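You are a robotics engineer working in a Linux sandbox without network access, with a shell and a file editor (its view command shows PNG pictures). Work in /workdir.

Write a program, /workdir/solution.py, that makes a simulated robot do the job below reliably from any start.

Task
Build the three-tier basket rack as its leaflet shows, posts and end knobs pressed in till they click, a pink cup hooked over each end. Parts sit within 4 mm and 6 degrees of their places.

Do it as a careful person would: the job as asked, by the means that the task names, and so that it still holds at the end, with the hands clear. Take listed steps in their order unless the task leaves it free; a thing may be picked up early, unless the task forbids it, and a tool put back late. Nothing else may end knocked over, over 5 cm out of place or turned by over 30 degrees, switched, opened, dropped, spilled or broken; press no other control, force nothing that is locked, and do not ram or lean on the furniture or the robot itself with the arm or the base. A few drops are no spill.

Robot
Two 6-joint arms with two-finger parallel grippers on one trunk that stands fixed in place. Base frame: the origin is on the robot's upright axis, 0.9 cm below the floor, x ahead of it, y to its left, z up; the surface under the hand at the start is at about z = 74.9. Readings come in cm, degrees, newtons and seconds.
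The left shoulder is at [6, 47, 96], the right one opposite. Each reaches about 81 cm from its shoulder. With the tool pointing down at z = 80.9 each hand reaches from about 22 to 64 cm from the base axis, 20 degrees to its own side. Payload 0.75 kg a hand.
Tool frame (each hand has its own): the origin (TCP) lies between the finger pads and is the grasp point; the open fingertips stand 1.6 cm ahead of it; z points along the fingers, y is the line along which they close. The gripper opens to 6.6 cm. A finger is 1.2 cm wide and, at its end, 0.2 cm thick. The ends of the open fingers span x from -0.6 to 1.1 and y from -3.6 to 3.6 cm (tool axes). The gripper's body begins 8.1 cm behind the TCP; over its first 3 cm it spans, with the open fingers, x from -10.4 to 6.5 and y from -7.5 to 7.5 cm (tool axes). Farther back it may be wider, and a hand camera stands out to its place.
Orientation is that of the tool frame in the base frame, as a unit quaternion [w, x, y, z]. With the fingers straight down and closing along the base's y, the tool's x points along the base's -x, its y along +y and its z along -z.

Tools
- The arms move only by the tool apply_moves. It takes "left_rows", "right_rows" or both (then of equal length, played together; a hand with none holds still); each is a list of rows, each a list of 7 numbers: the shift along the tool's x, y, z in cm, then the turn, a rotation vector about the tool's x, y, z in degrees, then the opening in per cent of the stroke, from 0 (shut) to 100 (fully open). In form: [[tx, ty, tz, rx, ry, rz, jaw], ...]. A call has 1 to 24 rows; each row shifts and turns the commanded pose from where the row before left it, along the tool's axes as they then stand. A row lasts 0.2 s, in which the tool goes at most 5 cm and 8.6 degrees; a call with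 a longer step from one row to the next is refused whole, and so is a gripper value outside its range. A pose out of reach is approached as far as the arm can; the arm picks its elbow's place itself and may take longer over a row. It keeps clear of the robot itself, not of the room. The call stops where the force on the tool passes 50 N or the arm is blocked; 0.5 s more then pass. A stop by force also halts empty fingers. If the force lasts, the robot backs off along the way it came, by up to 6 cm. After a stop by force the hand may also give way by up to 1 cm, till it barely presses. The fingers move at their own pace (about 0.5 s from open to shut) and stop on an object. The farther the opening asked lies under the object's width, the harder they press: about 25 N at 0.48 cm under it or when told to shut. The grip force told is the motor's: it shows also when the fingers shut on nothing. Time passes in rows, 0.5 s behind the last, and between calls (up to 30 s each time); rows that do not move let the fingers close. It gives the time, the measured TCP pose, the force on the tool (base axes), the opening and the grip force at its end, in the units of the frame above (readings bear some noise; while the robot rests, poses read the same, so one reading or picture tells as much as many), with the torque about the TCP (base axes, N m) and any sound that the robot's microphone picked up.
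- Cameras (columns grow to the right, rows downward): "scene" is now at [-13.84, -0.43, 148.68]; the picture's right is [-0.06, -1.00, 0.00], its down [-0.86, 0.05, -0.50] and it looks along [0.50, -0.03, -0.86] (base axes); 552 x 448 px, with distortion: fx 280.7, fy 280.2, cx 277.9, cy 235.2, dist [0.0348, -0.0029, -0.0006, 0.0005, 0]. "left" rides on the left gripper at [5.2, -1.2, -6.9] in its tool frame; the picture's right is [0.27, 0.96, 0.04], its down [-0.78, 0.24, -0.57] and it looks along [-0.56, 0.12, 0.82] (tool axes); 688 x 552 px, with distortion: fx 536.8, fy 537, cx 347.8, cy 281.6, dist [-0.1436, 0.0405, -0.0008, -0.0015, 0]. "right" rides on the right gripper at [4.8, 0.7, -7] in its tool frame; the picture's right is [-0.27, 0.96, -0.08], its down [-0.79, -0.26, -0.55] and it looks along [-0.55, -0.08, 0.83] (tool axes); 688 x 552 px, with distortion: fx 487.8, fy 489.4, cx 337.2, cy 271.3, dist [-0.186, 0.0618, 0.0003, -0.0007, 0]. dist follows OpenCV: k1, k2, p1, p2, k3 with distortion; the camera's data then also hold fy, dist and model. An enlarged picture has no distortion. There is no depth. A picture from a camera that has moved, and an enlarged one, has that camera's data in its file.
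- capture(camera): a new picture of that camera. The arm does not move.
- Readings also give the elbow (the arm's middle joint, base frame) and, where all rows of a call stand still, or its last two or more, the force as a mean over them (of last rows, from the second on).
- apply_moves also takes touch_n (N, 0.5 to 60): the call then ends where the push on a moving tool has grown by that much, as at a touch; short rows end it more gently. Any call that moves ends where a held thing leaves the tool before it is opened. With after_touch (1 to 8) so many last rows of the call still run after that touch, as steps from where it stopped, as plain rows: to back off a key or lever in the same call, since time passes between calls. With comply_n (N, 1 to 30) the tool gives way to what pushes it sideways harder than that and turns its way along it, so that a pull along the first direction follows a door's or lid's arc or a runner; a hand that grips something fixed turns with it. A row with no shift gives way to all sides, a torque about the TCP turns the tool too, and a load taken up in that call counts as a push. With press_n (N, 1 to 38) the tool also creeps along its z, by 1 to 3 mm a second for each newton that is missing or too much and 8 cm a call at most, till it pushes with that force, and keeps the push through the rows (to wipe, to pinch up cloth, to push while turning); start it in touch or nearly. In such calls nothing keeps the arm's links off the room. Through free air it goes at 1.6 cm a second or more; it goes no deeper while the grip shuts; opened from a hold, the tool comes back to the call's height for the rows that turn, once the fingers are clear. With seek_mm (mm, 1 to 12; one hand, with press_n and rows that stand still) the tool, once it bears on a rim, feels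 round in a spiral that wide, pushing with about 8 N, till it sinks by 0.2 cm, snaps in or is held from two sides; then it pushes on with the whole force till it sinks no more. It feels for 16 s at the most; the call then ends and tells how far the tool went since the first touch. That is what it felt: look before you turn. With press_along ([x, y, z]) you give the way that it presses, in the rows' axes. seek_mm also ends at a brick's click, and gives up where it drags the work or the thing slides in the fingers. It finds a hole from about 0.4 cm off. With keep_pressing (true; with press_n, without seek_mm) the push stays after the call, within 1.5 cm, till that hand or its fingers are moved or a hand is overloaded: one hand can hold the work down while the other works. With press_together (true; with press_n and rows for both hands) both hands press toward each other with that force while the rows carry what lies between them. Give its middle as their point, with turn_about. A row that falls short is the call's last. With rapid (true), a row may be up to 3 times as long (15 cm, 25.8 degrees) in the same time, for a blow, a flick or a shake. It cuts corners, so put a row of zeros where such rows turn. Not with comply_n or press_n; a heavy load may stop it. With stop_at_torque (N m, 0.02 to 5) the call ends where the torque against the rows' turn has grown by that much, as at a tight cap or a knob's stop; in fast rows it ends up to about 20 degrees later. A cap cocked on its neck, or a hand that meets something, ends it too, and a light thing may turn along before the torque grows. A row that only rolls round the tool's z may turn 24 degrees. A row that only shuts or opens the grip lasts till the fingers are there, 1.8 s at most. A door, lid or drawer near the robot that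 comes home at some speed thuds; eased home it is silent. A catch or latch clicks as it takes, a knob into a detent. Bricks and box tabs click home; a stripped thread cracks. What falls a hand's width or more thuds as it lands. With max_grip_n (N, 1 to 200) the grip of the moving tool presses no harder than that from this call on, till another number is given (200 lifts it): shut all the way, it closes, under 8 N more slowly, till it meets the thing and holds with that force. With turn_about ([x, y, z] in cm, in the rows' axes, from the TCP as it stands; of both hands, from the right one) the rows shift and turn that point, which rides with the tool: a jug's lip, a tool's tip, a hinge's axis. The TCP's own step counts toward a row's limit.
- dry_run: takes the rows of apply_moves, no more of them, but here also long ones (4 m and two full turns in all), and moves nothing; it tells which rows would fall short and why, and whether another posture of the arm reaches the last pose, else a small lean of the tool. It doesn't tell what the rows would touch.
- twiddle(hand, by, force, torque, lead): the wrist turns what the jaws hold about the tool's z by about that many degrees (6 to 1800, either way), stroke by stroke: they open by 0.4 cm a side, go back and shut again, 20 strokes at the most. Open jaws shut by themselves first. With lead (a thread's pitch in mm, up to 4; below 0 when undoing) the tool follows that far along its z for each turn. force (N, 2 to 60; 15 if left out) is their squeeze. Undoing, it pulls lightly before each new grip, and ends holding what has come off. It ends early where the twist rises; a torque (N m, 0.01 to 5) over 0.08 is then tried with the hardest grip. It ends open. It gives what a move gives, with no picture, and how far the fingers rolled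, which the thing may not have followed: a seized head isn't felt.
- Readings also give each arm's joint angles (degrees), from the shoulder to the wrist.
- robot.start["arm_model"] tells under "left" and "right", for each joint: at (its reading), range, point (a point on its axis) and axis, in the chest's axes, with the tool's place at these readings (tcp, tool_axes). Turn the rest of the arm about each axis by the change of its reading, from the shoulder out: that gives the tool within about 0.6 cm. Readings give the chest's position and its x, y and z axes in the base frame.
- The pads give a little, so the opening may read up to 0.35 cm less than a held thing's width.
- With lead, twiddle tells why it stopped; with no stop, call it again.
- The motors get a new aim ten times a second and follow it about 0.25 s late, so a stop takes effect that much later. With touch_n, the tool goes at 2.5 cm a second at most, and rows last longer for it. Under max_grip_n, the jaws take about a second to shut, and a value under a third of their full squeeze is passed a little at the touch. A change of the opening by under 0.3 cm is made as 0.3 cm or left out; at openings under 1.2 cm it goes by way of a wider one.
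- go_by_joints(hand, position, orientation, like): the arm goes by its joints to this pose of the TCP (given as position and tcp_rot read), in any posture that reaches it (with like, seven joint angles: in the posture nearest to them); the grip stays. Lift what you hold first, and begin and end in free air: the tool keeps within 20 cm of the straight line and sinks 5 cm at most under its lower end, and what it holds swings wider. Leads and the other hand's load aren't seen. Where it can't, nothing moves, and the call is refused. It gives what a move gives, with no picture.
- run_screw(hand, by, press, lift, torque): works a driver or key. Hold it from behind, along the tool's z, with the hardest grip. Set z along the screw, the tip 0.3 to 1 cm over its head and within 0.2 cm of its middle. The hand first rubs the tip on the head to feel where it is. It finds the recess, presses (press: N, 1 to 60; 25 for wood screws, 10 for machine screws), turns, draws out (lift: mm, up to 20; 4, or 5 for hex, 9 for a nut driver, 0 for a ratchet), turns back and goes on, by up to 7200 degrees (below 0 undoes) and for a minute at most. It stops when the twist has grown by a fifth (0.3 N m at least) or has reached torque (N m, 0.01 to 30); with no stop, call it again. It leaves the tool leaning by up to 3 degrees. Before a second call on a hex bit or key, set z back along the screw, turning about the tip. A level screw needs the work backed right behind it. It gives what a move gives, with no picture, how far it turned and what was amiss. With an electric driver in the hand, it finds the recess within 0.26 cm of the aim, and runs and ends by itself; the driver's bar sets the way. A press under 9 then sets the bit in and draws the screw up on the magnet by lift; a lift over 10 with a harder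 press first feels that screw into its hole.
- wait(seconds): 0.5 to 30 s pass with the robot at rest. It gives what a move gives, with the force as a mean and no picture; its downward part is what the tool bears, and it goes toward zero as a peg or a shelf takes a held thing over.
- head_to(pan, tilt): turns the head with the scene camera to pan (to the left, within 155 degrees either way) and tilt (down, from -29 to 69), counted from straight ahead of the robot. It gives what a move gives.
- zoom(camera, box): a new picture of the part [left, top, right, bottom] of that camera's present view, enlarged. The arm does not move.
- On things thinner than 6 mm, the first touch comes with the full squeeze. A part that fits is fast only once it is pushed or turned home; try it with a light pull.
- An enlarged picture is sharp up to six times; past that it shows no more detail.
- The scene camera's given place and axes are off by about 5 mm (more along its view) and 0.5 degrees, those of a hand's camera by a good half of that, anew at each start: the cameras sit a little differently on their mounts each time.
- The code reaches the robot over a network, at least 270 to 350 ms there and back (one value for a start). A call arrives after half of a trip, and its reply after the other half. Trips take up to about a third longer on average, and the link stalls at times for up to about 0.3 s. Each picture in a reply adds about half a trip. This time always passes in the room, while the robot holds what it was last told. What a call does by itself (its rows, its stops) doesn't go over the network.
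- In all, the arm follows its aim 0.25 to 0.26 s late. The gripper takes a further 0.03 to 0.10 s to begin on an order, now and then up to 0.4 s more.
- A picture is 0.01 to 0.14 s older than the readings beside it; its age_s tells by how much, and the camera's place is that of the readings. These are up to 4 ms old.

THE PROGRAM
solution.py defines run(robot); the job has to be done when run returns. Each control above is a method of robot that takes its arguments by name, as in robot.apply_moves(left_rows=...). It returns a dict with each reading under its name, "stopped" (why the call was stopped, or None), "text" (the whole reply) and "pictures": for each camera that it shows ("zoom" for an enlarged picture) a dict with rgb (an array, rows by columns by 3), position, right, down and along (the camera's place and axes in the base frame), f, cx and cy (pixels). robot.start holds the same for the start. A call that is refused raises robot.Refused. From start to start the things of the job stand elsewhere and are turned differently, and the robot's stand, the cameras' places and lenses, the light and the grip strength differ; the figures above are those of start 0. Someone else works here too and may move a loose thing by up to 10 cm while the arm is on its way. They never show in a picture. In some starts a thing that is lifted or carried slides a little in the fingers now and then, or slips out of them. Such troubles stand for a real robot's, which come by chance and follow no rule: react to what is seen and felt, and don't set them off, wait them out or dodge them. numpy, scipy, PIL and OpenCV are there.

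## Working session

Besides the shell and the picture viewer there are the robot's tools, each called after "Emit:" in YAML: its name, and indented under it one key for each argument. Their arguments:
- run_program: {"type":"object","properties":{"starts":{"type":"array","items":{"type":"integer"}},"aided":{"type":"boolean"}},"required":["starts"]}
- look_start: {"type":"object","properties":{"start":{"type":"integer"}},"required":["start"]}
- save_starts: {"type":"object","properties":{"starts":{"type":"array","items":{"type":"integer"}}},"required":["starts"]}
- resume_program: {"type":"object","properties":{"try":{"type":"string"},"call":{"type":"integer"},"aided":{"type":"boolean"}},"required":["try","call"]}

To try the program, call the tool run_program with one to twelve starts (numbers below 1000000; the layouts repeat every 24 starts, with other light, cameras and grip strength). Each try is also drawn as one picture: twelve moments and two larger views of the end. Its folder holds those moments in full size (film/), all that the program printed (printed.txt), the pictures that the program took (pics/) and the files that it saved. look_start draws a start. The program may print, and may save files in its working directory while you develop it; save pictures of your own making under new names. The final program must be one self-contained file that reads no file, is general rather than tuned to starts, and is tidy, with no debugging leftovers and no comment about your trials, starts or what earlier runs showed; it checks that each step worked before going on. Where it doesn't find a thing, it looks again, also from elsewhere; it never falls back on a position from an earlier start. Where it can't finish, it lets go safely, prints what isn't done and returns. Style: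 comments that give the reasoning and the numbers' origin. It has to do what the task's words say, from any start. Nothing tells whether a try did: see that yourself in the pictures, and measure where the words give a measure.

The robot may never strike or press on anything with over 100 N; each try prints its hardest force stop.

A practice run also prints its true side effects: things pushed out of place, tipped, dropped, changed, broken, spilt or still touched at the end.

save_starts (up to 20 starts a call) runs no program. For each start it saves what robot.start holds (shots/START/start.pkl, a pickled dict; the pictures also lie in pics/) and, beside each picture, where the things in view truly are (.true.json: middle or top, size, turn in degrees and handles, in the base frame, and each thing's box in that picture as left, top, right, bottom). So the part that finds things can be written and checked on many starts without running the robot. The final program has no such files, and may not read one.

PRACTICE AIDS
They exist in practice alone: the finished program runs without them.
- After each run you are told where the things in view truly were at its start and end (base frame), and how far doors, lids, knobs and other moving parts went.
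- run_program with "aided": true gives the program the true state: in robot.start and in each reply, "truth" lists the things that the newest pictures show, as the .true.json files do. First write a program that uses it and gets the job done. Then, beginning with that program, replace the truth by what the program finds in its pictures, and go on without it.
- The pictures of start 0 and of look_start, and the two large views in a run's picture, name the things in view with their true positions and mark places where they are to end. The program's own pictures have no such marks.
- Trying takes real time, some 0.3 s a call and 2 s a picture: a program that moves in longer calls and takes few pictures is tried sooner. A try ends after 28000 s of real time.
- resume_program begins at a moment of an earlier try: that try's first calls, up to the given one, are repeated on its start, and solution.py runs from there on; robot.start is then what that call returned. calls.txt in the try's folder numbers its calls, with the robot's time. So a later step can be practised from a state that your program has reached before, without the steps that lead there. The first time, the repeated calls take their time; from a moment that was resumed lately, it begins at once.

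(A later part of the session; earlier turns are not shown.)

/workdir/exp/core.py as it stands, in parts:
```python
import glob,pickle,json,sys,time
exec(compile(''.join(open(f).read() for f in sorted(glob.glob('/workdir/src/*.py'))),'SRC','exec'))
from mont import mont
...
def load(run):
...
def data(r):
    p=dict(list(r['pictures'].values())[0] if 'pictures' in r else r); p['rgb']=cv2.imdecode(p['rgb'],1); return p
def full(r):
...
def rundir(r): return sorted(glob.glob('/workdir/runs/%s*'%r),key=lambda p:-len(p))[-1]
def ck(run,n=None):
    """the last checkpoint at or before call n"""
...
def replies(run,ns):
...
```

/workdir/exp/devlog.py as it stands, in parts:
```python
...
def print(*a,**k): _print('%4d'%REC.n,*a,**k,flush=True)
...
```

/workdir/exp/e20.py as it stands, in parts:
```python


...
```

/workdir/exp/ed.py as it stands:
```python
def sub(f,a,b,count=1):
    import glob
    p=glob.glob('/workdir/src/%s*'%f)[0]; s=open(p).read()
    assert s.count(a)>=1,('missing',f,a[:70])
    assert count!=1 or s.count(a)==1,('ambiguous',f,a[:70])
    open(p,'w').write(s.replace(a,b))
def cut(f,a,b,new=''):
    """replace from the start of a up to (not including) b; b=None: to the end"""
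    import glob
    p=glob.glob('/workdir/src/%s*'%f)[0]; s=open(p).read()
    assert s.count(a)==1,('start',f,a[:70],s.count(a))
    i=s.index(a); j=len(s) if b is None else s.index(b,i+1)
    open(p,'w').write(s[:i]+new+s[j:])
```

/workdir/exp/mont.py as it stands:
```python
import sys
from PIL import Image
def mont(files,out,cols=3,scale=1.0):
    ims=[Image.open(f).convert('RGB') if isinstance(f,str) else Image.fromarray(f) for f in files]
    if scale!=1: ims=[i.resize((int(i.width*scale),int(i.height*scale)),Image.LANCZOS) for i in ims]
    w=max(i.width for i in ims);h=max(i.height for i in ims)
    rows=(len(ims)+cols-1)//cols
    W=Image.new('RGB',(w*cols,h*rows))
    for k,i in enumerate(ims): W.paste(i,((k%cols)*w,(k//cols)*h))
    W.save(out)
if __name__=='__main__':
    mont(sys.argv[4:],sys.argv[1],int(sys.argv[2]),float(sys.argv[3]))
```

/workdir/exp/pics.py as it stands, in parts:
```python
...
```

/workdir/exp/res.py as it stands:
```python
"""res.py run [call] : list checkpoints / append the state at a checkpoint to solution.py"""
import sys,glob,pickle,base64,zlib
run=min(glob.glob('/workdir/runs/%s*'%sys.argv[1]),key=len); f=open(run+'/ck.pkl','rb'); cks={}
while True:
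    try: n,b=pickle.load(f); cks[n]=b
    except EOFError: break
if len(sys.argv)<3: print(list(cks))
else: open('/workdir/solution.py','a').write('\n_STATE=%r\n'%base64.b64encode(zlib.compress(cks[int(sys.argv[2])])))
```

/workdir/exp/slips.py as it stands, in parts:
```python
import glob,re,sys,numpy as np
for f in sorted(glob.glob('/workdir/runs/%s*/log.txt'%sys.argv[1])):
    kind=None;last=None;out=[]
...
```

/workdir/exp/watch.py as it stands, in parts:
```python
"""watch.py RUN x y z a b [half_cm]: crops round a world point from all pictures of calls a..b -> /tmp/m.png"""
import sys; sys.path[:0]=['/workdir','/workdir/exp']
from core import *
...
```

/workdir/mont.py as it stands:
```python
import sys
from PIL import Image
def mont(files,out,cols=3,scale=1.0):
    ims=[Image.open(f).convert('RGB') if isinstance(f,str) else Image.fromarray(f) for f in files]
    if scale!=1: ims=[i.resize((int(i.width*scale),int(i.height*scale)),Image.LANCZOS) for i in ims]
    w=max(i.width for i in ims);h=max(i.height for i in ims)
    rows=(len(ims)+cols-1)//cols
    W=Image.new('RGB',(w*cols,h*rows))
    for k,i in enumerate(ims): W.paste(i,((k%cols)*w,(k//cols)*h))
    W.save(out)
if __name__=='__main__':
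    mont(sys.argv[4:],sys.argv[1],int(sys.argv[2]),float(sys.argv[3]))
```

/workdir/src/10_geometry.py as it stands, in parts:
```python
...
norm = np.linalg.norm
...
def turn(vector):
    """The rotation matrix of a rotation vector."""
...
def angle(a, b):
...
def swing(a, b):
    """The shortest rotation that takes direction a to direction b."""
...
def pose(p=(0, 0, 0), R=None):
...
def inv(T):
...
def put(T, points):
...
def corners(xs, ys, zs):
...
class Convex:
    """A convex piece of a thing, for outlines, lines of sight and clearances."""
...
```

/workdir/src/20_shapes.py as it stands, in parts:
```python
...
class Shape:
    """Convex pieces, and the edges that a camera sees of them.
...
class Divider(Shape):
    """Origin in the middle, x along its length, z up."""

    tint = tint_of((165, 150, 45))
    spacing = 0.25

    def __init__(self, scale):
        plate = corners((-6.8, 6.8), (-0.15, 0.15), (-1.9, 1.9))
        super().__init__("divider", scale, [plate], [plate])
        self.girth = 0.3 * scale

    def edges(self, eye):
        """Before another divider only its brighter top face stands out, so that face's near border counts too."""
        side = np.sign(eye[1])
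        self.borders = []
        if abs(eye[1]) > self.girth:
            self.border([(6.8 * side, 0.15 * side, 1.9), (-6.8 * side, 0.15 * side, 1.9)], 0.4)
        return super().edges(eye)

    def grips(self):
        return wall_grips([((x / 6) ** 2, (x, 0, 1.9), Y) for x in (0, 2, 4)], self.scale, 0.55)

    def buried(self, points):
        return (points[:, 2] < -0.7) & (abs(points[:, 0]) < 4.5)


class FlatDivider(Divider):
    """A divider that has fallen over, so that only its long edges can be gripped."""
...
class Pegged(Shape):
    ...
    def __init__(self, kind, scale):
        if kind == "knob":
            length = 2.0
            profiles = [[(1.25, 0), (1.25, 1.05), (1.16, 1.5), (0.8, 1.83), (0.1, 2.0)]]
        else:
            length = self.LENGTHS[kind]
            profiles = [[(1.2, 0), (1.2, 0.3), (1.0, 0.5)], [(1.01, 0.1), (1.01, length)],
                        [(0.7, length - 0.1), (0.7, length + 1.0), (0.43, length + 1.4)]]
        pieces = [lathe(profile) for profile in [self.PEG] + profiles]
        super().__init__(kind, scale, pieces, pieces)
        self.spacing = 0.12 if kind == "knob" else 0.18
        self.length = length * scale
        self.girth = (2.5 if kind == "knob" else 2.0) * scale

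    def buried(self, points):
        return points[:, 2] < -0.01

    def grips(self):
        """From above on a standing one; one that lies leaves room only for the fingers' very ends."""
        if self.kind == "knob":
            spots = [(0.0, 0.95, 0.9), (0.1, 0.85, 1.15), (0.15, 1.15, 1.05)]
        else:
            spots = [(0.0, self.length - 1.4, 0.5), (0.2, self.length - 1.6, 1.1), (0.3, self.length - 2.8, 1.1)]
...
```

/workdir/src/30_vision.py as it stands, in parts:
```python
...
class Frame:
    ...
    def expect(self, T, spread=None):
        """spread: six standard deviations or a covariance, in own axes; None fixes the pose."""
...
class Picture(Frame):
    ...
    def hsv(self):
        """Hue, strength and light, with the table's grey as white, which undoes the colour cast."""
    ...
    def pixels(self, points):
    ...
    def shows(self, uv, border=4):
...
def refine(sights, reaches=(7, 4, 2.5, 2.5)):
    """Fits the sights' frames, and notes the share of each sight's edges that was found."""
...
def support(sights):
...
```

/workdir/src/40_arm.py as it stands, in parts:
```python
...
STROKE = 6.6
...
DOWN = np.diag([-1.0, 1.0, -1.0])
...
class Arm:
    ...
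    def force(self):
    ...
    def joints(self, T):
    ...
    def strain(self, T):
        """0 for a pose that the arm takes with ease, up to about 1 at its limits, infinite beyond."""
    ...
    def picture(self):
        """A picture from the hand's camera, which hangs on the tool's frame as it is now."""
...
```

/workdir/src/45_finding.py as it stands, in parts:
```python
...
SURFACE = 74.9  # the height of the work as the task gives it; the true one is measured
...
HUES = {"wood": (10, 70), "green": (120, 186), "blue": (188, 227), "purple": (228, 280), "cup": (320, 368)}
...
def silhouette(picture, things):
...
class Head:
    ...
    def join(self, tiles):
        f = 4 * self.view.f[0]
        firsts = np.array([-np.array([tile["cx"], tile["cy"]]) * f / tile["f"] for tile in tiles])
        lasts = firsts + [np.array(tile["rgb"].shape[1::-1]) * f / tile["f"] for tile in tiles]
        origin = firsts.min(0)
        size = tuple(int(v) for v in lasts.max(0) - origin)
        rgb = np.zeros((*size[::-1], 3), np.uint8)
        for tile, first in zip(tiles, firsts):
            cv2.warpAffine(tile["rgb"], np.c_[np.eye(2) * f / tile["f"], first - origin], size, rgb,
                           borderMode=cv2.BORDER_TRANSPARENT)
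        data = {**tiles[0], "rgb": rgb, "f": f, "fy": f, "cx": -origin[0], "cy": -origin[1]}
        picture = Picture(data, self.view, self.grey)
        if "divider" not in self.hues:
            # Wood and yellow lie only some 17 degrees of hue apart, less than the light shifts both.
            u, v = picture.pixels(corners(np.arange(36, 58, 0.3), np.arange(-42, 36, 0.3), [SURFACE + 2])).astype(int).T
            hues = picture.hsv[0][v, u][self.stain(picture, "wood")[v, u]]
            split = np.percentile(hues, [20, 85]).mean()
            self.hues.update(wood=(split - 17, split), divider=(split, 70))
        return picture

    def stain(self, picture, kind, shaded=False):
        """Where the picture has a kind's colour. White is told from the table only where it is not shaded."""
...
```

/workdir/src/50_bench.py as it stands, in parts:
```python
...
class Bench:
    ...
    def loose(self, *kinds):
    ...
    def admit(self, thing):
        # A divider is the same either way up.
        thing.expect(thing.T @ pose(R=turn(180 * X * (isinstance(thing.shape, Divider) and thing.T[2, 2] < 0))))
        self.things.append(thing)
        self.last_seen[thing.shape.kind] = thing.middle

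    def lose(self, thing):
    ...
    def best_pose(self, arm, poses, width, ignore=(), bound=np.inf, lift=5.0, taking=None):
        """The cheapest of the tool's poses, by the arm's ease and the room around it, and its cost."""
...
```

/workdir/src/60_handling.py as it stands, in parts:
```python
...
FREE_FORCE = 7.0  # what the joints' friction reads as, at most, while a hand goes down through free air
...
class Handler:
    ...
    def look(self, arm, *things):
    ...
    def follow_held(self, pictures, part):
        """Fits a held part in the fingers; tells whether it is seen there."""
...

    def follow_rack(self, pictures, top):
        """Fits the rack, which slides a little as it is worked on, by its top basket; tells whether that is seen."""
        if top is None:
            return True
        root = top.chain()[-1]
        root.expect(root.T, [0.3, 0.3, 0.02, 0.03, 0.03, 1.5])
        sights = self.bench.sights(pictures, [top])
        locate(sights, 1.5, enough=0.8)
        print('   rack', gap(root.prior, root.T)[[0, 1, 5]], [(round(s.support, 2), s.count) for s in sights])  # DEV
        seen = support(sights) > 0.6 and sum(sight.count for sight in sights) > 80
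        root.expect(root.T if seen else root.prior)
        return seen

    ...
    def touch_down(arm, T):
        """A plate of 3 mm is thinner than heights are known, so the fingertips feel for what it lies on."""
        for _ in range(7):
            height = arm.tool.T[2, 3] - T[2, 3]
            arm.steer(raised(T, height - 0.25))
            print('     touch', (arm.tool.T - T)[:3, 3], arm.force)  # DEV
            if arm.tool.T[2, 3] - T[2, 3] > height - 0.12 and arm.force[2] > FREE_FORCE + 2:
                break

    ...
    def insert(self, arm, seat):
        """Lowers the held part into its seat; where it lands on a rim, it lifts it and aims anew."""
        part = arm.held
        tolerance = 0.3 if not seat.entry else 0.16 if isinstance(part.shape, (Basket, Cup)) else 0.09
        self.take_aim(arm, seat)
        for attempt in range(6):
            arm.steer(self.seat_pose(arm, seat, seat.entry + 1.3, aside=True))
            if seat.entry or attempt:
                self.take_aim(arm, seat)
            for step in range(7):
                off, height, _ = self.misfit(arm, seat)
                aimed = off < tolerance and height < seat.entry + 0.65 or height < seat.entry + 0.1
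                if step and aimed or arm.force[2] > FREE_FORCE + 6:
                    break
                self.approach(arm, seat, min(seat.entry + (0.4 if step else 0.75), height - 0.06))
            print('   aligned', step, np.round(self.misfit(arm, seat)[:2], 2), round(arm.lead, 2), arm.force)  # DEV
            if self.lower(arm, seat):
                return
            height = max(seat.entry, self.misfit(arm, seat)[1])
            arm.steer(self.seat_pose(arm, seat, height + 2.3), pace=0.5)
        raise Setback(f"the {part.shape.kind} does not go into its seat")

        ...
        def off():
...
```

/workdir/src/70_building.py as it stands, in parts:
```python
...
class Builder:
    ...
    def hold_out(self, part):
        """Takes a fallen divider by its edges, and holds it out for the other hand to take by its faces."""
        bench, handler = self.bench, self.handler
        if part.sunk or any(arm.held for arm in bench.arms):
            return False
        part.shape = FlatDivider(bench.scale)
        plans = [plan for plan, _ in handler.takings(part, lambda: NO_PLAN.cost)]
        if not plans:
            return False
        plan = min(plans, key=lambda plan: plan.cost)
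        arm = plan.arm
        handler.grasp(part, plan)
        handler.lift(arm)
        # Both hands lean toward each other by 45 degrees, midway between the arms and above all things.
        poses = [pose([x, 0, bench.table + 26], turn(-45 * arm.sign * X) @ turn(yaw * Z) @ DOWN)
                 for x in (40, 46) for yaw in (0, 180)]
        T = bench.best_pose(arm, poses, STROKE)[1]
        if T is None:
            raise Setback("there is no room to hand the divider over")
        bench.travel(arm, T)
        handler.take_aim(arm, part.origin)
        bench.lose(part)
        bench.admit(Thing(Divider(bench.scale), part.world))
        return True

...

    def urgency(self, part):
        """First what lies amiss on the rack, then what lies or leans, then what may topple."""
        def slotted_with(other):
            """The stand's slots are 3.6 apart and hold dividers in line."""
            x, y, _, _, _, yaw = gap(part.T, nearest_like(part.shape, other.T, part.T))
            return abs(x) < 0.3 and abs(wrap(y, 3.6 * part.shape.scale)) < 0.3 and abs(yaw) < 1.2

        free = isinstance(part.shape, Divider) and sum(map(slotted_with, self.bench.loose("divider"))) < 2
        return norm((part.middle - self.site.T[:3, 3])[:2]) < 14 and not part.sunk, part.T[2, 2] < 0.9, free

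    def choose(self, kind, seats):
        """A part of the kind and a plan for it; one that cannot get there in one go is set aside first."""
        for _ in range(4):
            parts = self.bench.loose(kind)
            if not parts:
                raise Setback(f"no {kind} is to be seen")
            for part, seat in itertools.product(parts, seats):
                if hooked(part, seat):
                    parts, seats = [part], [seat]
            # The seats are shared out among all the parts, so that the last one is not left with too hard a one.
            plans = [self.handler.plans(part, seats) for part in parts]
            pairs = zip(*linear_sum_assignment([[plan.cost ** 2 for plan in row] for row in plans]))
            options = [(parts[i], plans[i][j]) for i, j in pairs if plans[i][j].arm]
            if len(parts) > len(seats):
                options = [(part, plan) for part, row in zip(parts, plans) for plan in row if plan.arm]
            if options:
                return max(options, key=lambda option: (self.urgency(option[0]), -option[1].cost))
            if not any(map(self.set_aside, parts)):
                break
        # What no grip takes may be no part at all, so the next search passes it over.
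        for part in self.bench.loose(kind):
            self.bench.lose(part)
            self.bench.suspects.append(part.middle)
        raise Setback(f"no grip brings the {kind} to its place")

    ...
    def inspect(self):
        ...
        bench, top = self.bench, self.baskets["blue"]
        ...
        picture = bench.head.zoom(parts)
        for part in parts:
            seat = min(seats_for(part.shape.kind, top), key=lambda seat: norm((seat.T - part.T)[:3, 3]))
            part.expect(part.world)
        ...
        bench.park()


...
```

View /tmp/m.png

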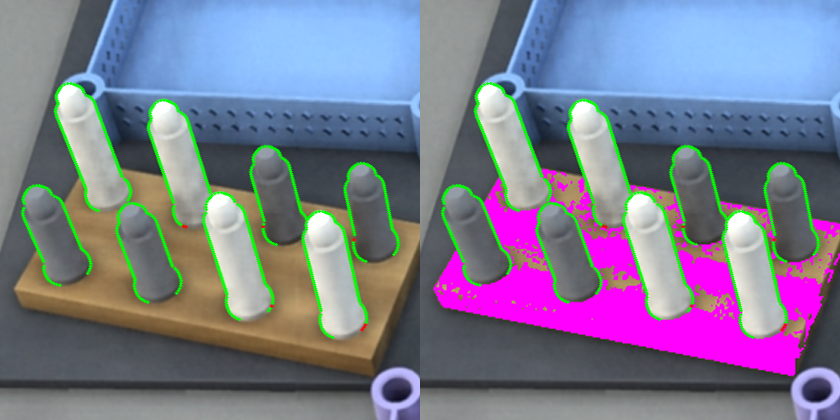

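View /tmp/m2.png

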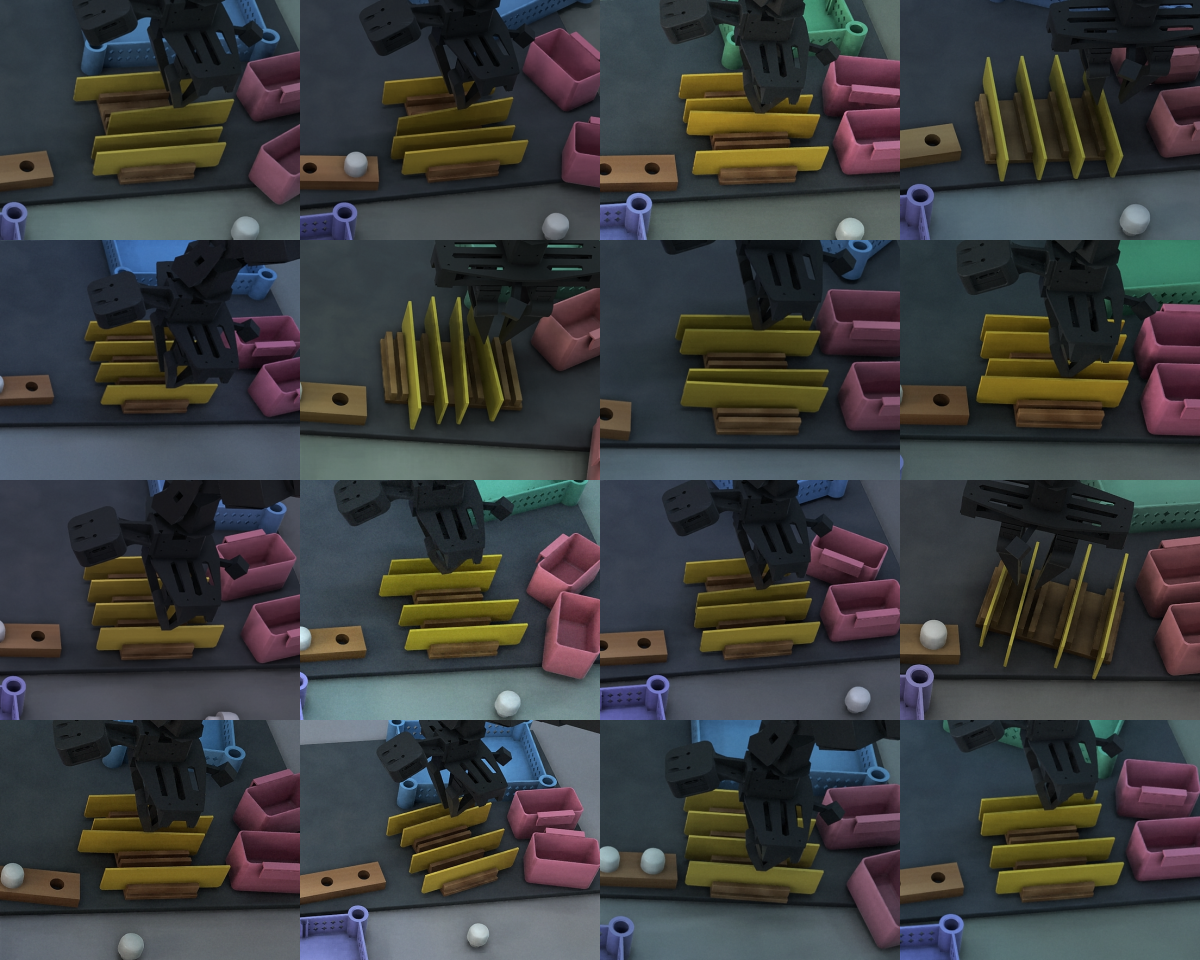

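```bash
cd /workdir && cat > /tmp/a.py <<'E'
import sys; sys.path[:0]=['/workdir','/workdir/exp']
from core import *
import io,contextlib
for r in sorted(glob.glob('runs/016_*'))+sorted(glob.glob('runs/015_*')):
    r=r[5:]
    try:
        with contextlib.redirect_stdout(io.StringIO()):
            f=open(rundir(r)+'/ck.pkl','rb'); n=pickle.load(f)[0]; b=ck(r,n)
    except Exception as e: continue
    B=b.bench
    n=int([l for l in open('runs/'+r+'/log.txt') if 'verge' in l][0].split()[0])
    old=B.head.hues['wood'][1]; pic=B.head.join([x['pictures']['zoom'] for x in replies(r,list(range(n-5,n+1)))])
    B.head.hues=dict(HUES); w=B.head.stain(pic,'wood')
    u,v=pic.pixels(corners(np.arange(36,58,.3),np.arange(-10,32,.3),[SURFACE+2])).astype(int).T
    d=silhouette(pic,B.loose('divider'))&w
    u2,v2=pic.pixels(corners(np.arange(36,58,.3),np.arange(-36,-14,.3),[SURFACE+2])).astype(int).T
    st=w&~ndimage.binary_dilation(d,iterations=3)
    print(r,round(old,1),np.percentile(pic.hsv[0][v,u][w[v,u]],[5,50,95]),np.percentile(pic.hsv[0][v2,u2][st[v2,u2]],[5,50,95]),np.percentile(pic.hsv[0][d],[5,50,95]))
E
python3 /tmp/a.py
```

```text
016_start0 30.4 [19.08 21.67 23.5 ] [19.82 21.34 22.85] [22.69 39.1  40.88]
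016_start1 32.1 [20.44 23.28 25.55] [21.89 23.44 24.87] [24.44 41.03 42.59]
016_start10 29.1 [16.43 20.26 22.86] [17.82 20.46 22.52] [22.32 37.55 39.8 ]
016_start12 34.1 [24.63 27.76 29.38] [25.34 28.28 30.14] [30.09 41.53 44.15]
016_start13 31.3 [20.84 23.61 25.63] [20.66 22.83 24.34] [24.27 39.14 41.26]
016_start19 34.8 [24.37 27.6  29.12] [23.8  27.08 29.91] [32.76 43.11 45.73]
016_start3 34.0 [24.41 26.24 27.9 ] [24.45 26.03 27.65] [36.15 41.64 44.07]
016_start4 30.0 [19.76 22.39 24.93] [20.48 38.27 40.7 ] [21.59 37.38 39.76]
016_start5 34.9 [24.48 26.79 28.66] [24.75 26.75 27.85] [28.63 42.65 45.73]
016_start7 33.0 [19.   24.93 27.01] [22.   24.64 26.67] [25.84 40.96 42.89]
016_start8 36.5 [26.03 28.26 30.53] [25.52 27.82 29.31] [28.68 44.38 46.54]
016_start9 33.7 [30.69 32.63 34.65] [30.07 32.63 34.99] [43.57 50.   52.6 ]
015_start11 34.6 [24.66 28.13 32.23] [23.26 26.63 28.96] [27.78 41.62 45.17]
015_start18 35.1 [25.66 28.05 31.16] [25.04 26.94 29.28] [28.61 42.   45.45]
015_start2 32.6 [22.94 24.89 26.97] [22.42 23.91 25.47] [26.5  40.   42.02]
015_start6 29.7 [16.58 20.94 22.61] [17.9  20.88 23.01] [22.12 38.29 40.14]
```

```bash
cd /workdir && cat > /tmp/p.py <<'E'
import sys; sys.path.insert(0,'/workdir/exp')
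from ed import *
cut('45','''            # Wood and yellow lie''','''            self.hues.update''','''            # Yellow lies only some 16 degrees of hue above wood, and the light shifts both by nearly as much.
            holders = corners(np.arange(36, 58, 0.3), np.arange(-10, 32, 0.3), [SURFACE + 2])
            u, v = picture.pixels(holders).astype(int).T
            split = np.median(picture.hsv[0][v, u][self.stain(picture, "wood")[v, u]]) + 8
''')
sub('20','''    """Origin in the middle, x along its length, z up."""''','''    """Origin in the middle, x along its length, z up. Its two lower corners are cut off."""''')
sub('20','''        plate = corners((-6.8, 6.8), (-0.15, 0.15), (-1.9, 1.9))
''','''        plate = np.vstack([corners((-x, x), (-0.15, 0.15), (z, 1.9)) for x, z in ((6.8, -1.6), (6.5, -1.9))])
''')
sub('20','''    def __init__(self, scale):
        super().__init__(scale)
        self.girth = 3.8 * scale
''','''    spacing = 0.1

    def __init__(self, scale):
        super().__init__(scale)
        self.girth = 3.8 * scale
        self.faces = [Convex(self.points * [1, 0.05, 1] + 0.15 * side * scale * Y) for side in (-1, 1)]

    def edges(self, eye):
        """Its narrow sides lie in the shade, so only the face toward the camera shows."""
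        self.outlined, self.borders = [self.faces[int(eye[1] > 0)]], []
        return Shape.edges(self, eye)
''')
sub('50','''        # A divider is the same either way up.
''','''        # A divider looks much the same either way up.
''')
sub('60','''arm.force[2] > FREE_FORCE + 2:''','''arm.force[2] > FREE_FORCE + 6:''')
sub('60','''    def follow_rack(''','''    def tell_way_up(self, pictures, divider):
        """A fallen divider's lower edge is told by its cut corners."""
        def match(T):
            divider.expect(T, [0.05, 0.05, 0.05, 0.3, 0.3, 0.3])
            sights = self.bench.sights(pictures, [divider])
            refine(sights, (2.5, 2.5))
            print('   way up', support(sights))  # DEV
            return support(sights)

        divider.expect(max(divider.T, divider.T @ pose(R=turn(180 * Y)), key=match))

    def follow_rack(''')
sub('70','''        part.shape = FlatDivider(bench.scale)
''','''        part.shape = FlatDivider(bench.scale)
        normal = part.T[:3, 1] * np.sign(part.T[2, 1])
        if angle(normal, Z) < 7:
            part.expect(pose(part.middle, swing(normal, Z) @ part.T[:3, :3]))
''')
sub('70','''        # Both hands lean toward''','''        pictures = handler.look(arm, part)
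        handler.follow_held(pictures, part)
        handler.tell_way_up(pictures, part)
        # Both hands lean toward''')
sub('70','''        poses = [pose([x, 0, bench.table + 26], turn(-45 * arm.sign * X) @ turn(yaw * Z) @ DOWN)
                 for x in (40, 46) for yaw in (0, 180)]
        T = bench.best_pose(arm, poses, STROKE)[1]
''','''        poses = [pose([x, 0, bench.table + 26], turn(yaw * Z) @ turn(-45 * arm.sign * X) @ turn(roll * Z) @ DOWN)
                 for x in (40, 46) for yaw in (0, -15, 15) for roll in (0, 180)]
        T = bench.best_pose(arm, [T for T in poses if (T @ part.T)[2, 2] > 0], STROKE)[1]
''')
cut('70','''    def urgency(self, part):''','''        def slotted_with''','''    def on_rack(self, part):
        base = self.baskets.get("purple")
        return base is not None and not part.sunk and (abs(put(inv(base.T), part.middle)[:2]) < (11, 8)).all()

    def urgency(self, part):
        """First what lies or leans, then what may topple."""
''')
sub('70','''        return norm((part.middle - self.site.T[:3, 3])[:2]) < 14 and not part.sunk, part.T[2, 2] < 0.9, free''','''        return part.T[2, 2] < 0.9, free''')
sub('70','''            for part, seat in itertools.product(parts, seats):
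                if hooked''','''            # What lies amiss on the rack would be in the way of the other parts.
            parts = list(filter(self.on_rack, parts)) or parts
            for part, seat in itertools.product(parts, seats):
                if hooked''')
sub('70','''        for part in self.bench.loose(kind):
            self.bench.lose(part)''','''        for part in parts:
            self.bench.lose(part)''')
E
python3 /tmp/p.py; ./mk; python3 exp/lint.py; cat > /tmp/a.py <<'E'
import sys; sys.path[:0]=['/workdir','/workdir/exp']
from core import *
b=ck('016_start9',198); B=b.bench
for arm in B.arms:
  for yaw in (-15,0,15):
    print([ (arm.joints(T).round(),round(arm.strain(T),2)) for T in [pose([40, 0, B.table + 26], turn(yaw * Z) @ turn(-45 * arm.sign * X) @ turn(roll * Z) @ DOWN) for roll in (0,180)]])
E
python3 /tmp/a.py;  ./mk exp/e20.py; python3 exp/res.py 016_start9 198
```

```text
checkpoint 198
[(array([-42.,  31.,  68., -44.,  65., -12.]), 0.0), (array([-42.,  31.,  68., -44.,  65., 168.]), inf)]
[(array([-44.,  25.,  79., -42.,  50., -24.]), 0.0), (array([-44.,  25.,  79., -42.,  50., 156.]), 0.07)]
[(array([-48.,  21.,  85., -33.,  37., -43.]), 0.0), (array([-48.,  21.,  85., -33.,  37., 137.]), 0.0)]
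[(array([48., 21., 85., 33., 37., 43.]), 0.0), (array([  48.,   21.,   85.,   33.,   37., -137.]), 0.0)]
[(array([44., 25., 79., 42., 50., 24.]), 0.0), (array([  44.,   25.,   79.,   42.,   50., -156.]), 0.07)]
[(array([42., 31., 68., 44., 65., 12.]), 0.0), (array([  42.,   31.,   68.,   44.,   65., -168.]), inf)]
```

Emit:
resume_program:
  try: "016_start9"
  call: 198

```text
start 9: the program ran to its end; ended at 973 s after 191 calls; force stops 0; side effects: none; picture: runs/019_start9/film.png
truly, at the start (base frame, cm): purple rack basket middle [53.7, -2.8, 76.9], turned -91.0 degrees; green rack basket middle [64.9, -40.5, 76.5], turned -85.0 degrees; blue rack basket middle [63.0, 22.3, 76.5], turned 86.0 degrees; yellow divider middle [46.9, -17.7, 77.0], turned -21.0 degrees; yellow divider middle [44.5, -19.6, 77.0], turned -19.0 degrees; yellow divider middle [44.2, -24.9, 77.0], turned -21.0 degrees; yellow divider middle [42.9, -28.4, 77.0], turned 159.0 degrees; pink hanging cup middle [39.5, -37.8, 77.3], turned -174.0 degrees; pink hanging cup middle [47.8, -37.4, 77.3], turned 8.0 degrees; long white post middle [40.8, 16.4, 79.7], turned 94.0 degrees; short grey post middle [46.2, 15.1, 78.6], turned -93.0 degrees; white end knob middle [40.6, -10.5, 76.4], turned 8.0 degrees; long white post middle [42.1, 21.7, 79.7], turned -144.0 degrees; short grey post middle [47.5, 20.5, 78.6], turned -103.0 degrees; white end knob middle [40.7, -5.2, 76.4], turned 139.0 degrees; long white post middle [48.7, 25.8, 79.7], turned -73.0 degrees
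truly, at the end (base frame, cm): purple rack basket middle [27.0, 2.2, 75.9], turned -91.0 degrees; green rack basket middle [64.9, -40.5, 76.5], turned -85.0 degrees; blue rack basket middle [63.0, 22.3, 76.5], turned 86.0 degrees; yellow divider middle [47.0, -17.4, 77.0], turned -21.0 degrees; yellow divider middle [26.8, -1.3, 76.6], turned 179.0 degrees; yellow divider middle [44.3, -24.5, 77.0], turned -21.0 degrees; yellow divider middle [27.0, 5.7, 76.6], turned -2.0 degrees; pink hanging cup middle [39.5, -37.8, 77.3], turned -174.0 degrees; pink hanging cup middle [47.8, -37.4, 77.3], turned 8.0 degrees; long white post middle [40.8, 16.4, 79.7], turned 94.0 degrees; white end knob middle [40.6, -10.4, 76.4], turned 8.0 degrees; long white post middle [42.1, 21.7, 79.7], turned -144.0 degrees; short grey post middle [47.5, 20.5, 78.6], turned -103.0 degrees; long white post middle [48.7, 25.8, 79.7], turned -73.0 degrees; short grey post middle [43.4, 27.1, 78.6], turned 39.0 degrees; white end knob middle [26.4, 33.5, 75.2], turned 23.0 degrees
   seated True [-0.01 -0.06  0.03  0.03 -0.2  -0.06] [(1.0, 99), (1.0, 16)]
 190 resumed run done
 191 real 455 cpu 115
```

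```bash
cd /workdir && exp/lg 019_start9 35 190 'down|post|rack|held|lifted' | cut -c1-120 | head -50; python3 exp/pics.py 019_start9 list 60 191 | head -c 500
```

```text
 40 lost divider [46.47 -17.68 76.82]
 40 ? divider 0.82 [49.23 -18.11 76.91] 3
 40 ? divider 1.0 [29.82 1.1 74.51] 95
 44 studied [29.66 1.11 74.82] 95 -8 0.73 3.6 3
 44 ? divider 0.78 [28.42 -25.98 73.2] 90
 48 studied [28.16 -25.8 73.75] 96 68 0.87 0 3
 54 studied [46.5 15.3 77.99] 98 13 0.4 3.6 3
 58 studied [47.86 20.7 78.14] 99 18 0.39 3.6 3
 62 studied [46.97 20.44 78.08] 174 38 0.58 3.6 3
 66 studied [47.79 15.6 76.63] 99 14 0.44 3.6 3
 74 studied [29.14 14.48 79.44] 32 73 0.38 3.6 3
 78 studied [45.74 15.11 78.62] 0 48 0.87 0 3
 78 TAKE divider t=797.6 right cost 0.05 open 5.3 tilt 0 [29.66 1.11 74.82] -> None [62. 43. 82. -0. 55. -20.]
 82 seen [-0.12 -0.03 -0.06] [2.07 -0.12 -0.22] [(0.94, 314), (0.95, 259)]
 83 at pick [-0.11 -0.09 -0.05] [0.07 -0.14 -0.01] [-1.3 -0.5 4.6]
 84 touch [0.05 0.08 -0.24] [-7.2 -12. 4.6]
 85 touch [0.13 0.24 -0.28] [5.2 12.2 11.5]
 86 touch [0.11 0.23 -0.28] [2.8 8. 10.]
 87 touch [0.09 0.09 -0.27] [-0.4 1. 10.7]
 88 touch [0.09 0.09 -0.27] [2.4 7.9 13.2]
 89 shut 3.9 4.02
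 93 way up 0.9137323741132105
 93 way up 0.9415521910823292
 96 lost divider [35.9 2.35 95.2]
 96 TAKE divider t=825.8 left cost 0.15 open 2.3 tilt 49 [35.9 2.35 95.2] -> [26.73 5.65 76.57] [-39. 28. 82. -52. 67. -
 100 seen [0.07 -0.11 0.02] [2.05 0. 0.08] [(0.85, 120), (0.95, 164)]
 105 at pick [0.06 0.06 0.09] [0.05 0.02 0.16] [-8. 7. 1.9]
 106 shut 0.21 0.32
 121 aligned 2 [0.09 4.27] 0.18 [2.7 -3.6 4.5]
 132 seated True [-0. -0.04 -0.01 -0.1 0.03 -0.07] [(1.0, 109), (0.92, 108)]
 132 TAKE divider t=880.9 right cost 0.02 open 6.0 tilt 0 [28.16 -25.8 73.75] -> None [36. 23. 125. 0. 32. 58.]
 137 seen [-0.34 0.15 0.21] [-0.66 -0.02 0.57] [(0.67, 124), (0.97, 283)]
 138 at pick [0.06 0.03 0.09] [-0.06 -0.02 -0.21] [3.2 2.3 5.7]
 139 touch [0.01 0.06 -0.16] [3. 1.6 5.5]
 140 touch [-0.04 0. -0.39] [1.4 1.6 6.2]
 141 touch [0.08 0.01 -0.63] [1.7 0.1 5.9]
 142 touch [-0.01 -0.02 -0.86] [2.2 -0.3 6.5]
 143 touch [-0. -0.01 -0.88] [-0.6 -0.3 13.1]
 144 shut 3.93 4.02
 148 way up 0.9240506418143647
 148 way up 0.9745547054074799
 151 lost divider [41.77 2.26 97.14]
 151 TAKE divider t=910.8 left cost 0.18 open 2.3 tilt 49 [41.77 2.26 97.14] -> [26.32 -1.42 76.58] [-35. 32. 70. -50. 6
 155 seen [0.07 -0.11 0.08] [6.14 0.41 1.02] [(0.75, 119), (0.88, 147)]
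 160 at pick [0.19 -0.09 -0.21] [0.04 -0.58 -0.17] [10.8 -6.5 1.2]
 161 shut 0.24 0.32
 179 aligned 5 [0.05 3.92] 0.84 [4.1 -9.3 2.6]
 190 seated True [-0.01 -0.06 0.03 0.03 -0.2 -0.06] [(1.0, 99), (1.0, 16)]
 190 resumed run done
60:L 62:L 64:L 66:L 68:L 72:R 74:R 76:R 78:R 81:R 82:z92 92:R 93:z92 95:R 96:z92 99:L 100:z92 115:L 116:z106 118:L 119:z98 131:L 132:z97 136:R 137:z92 147:R 148:z92 150:R 151:z92 154:L 155:z92 170:L 171:z105 173:L 174:z98 189:L 190:z98 191:z160
```

```bash
cd /workdir && python3 exp/pics.py 019_start9 96,100,151,155 4 0.55; ./mk; cp -r src bak/src_020
```

```text
(no output)
```

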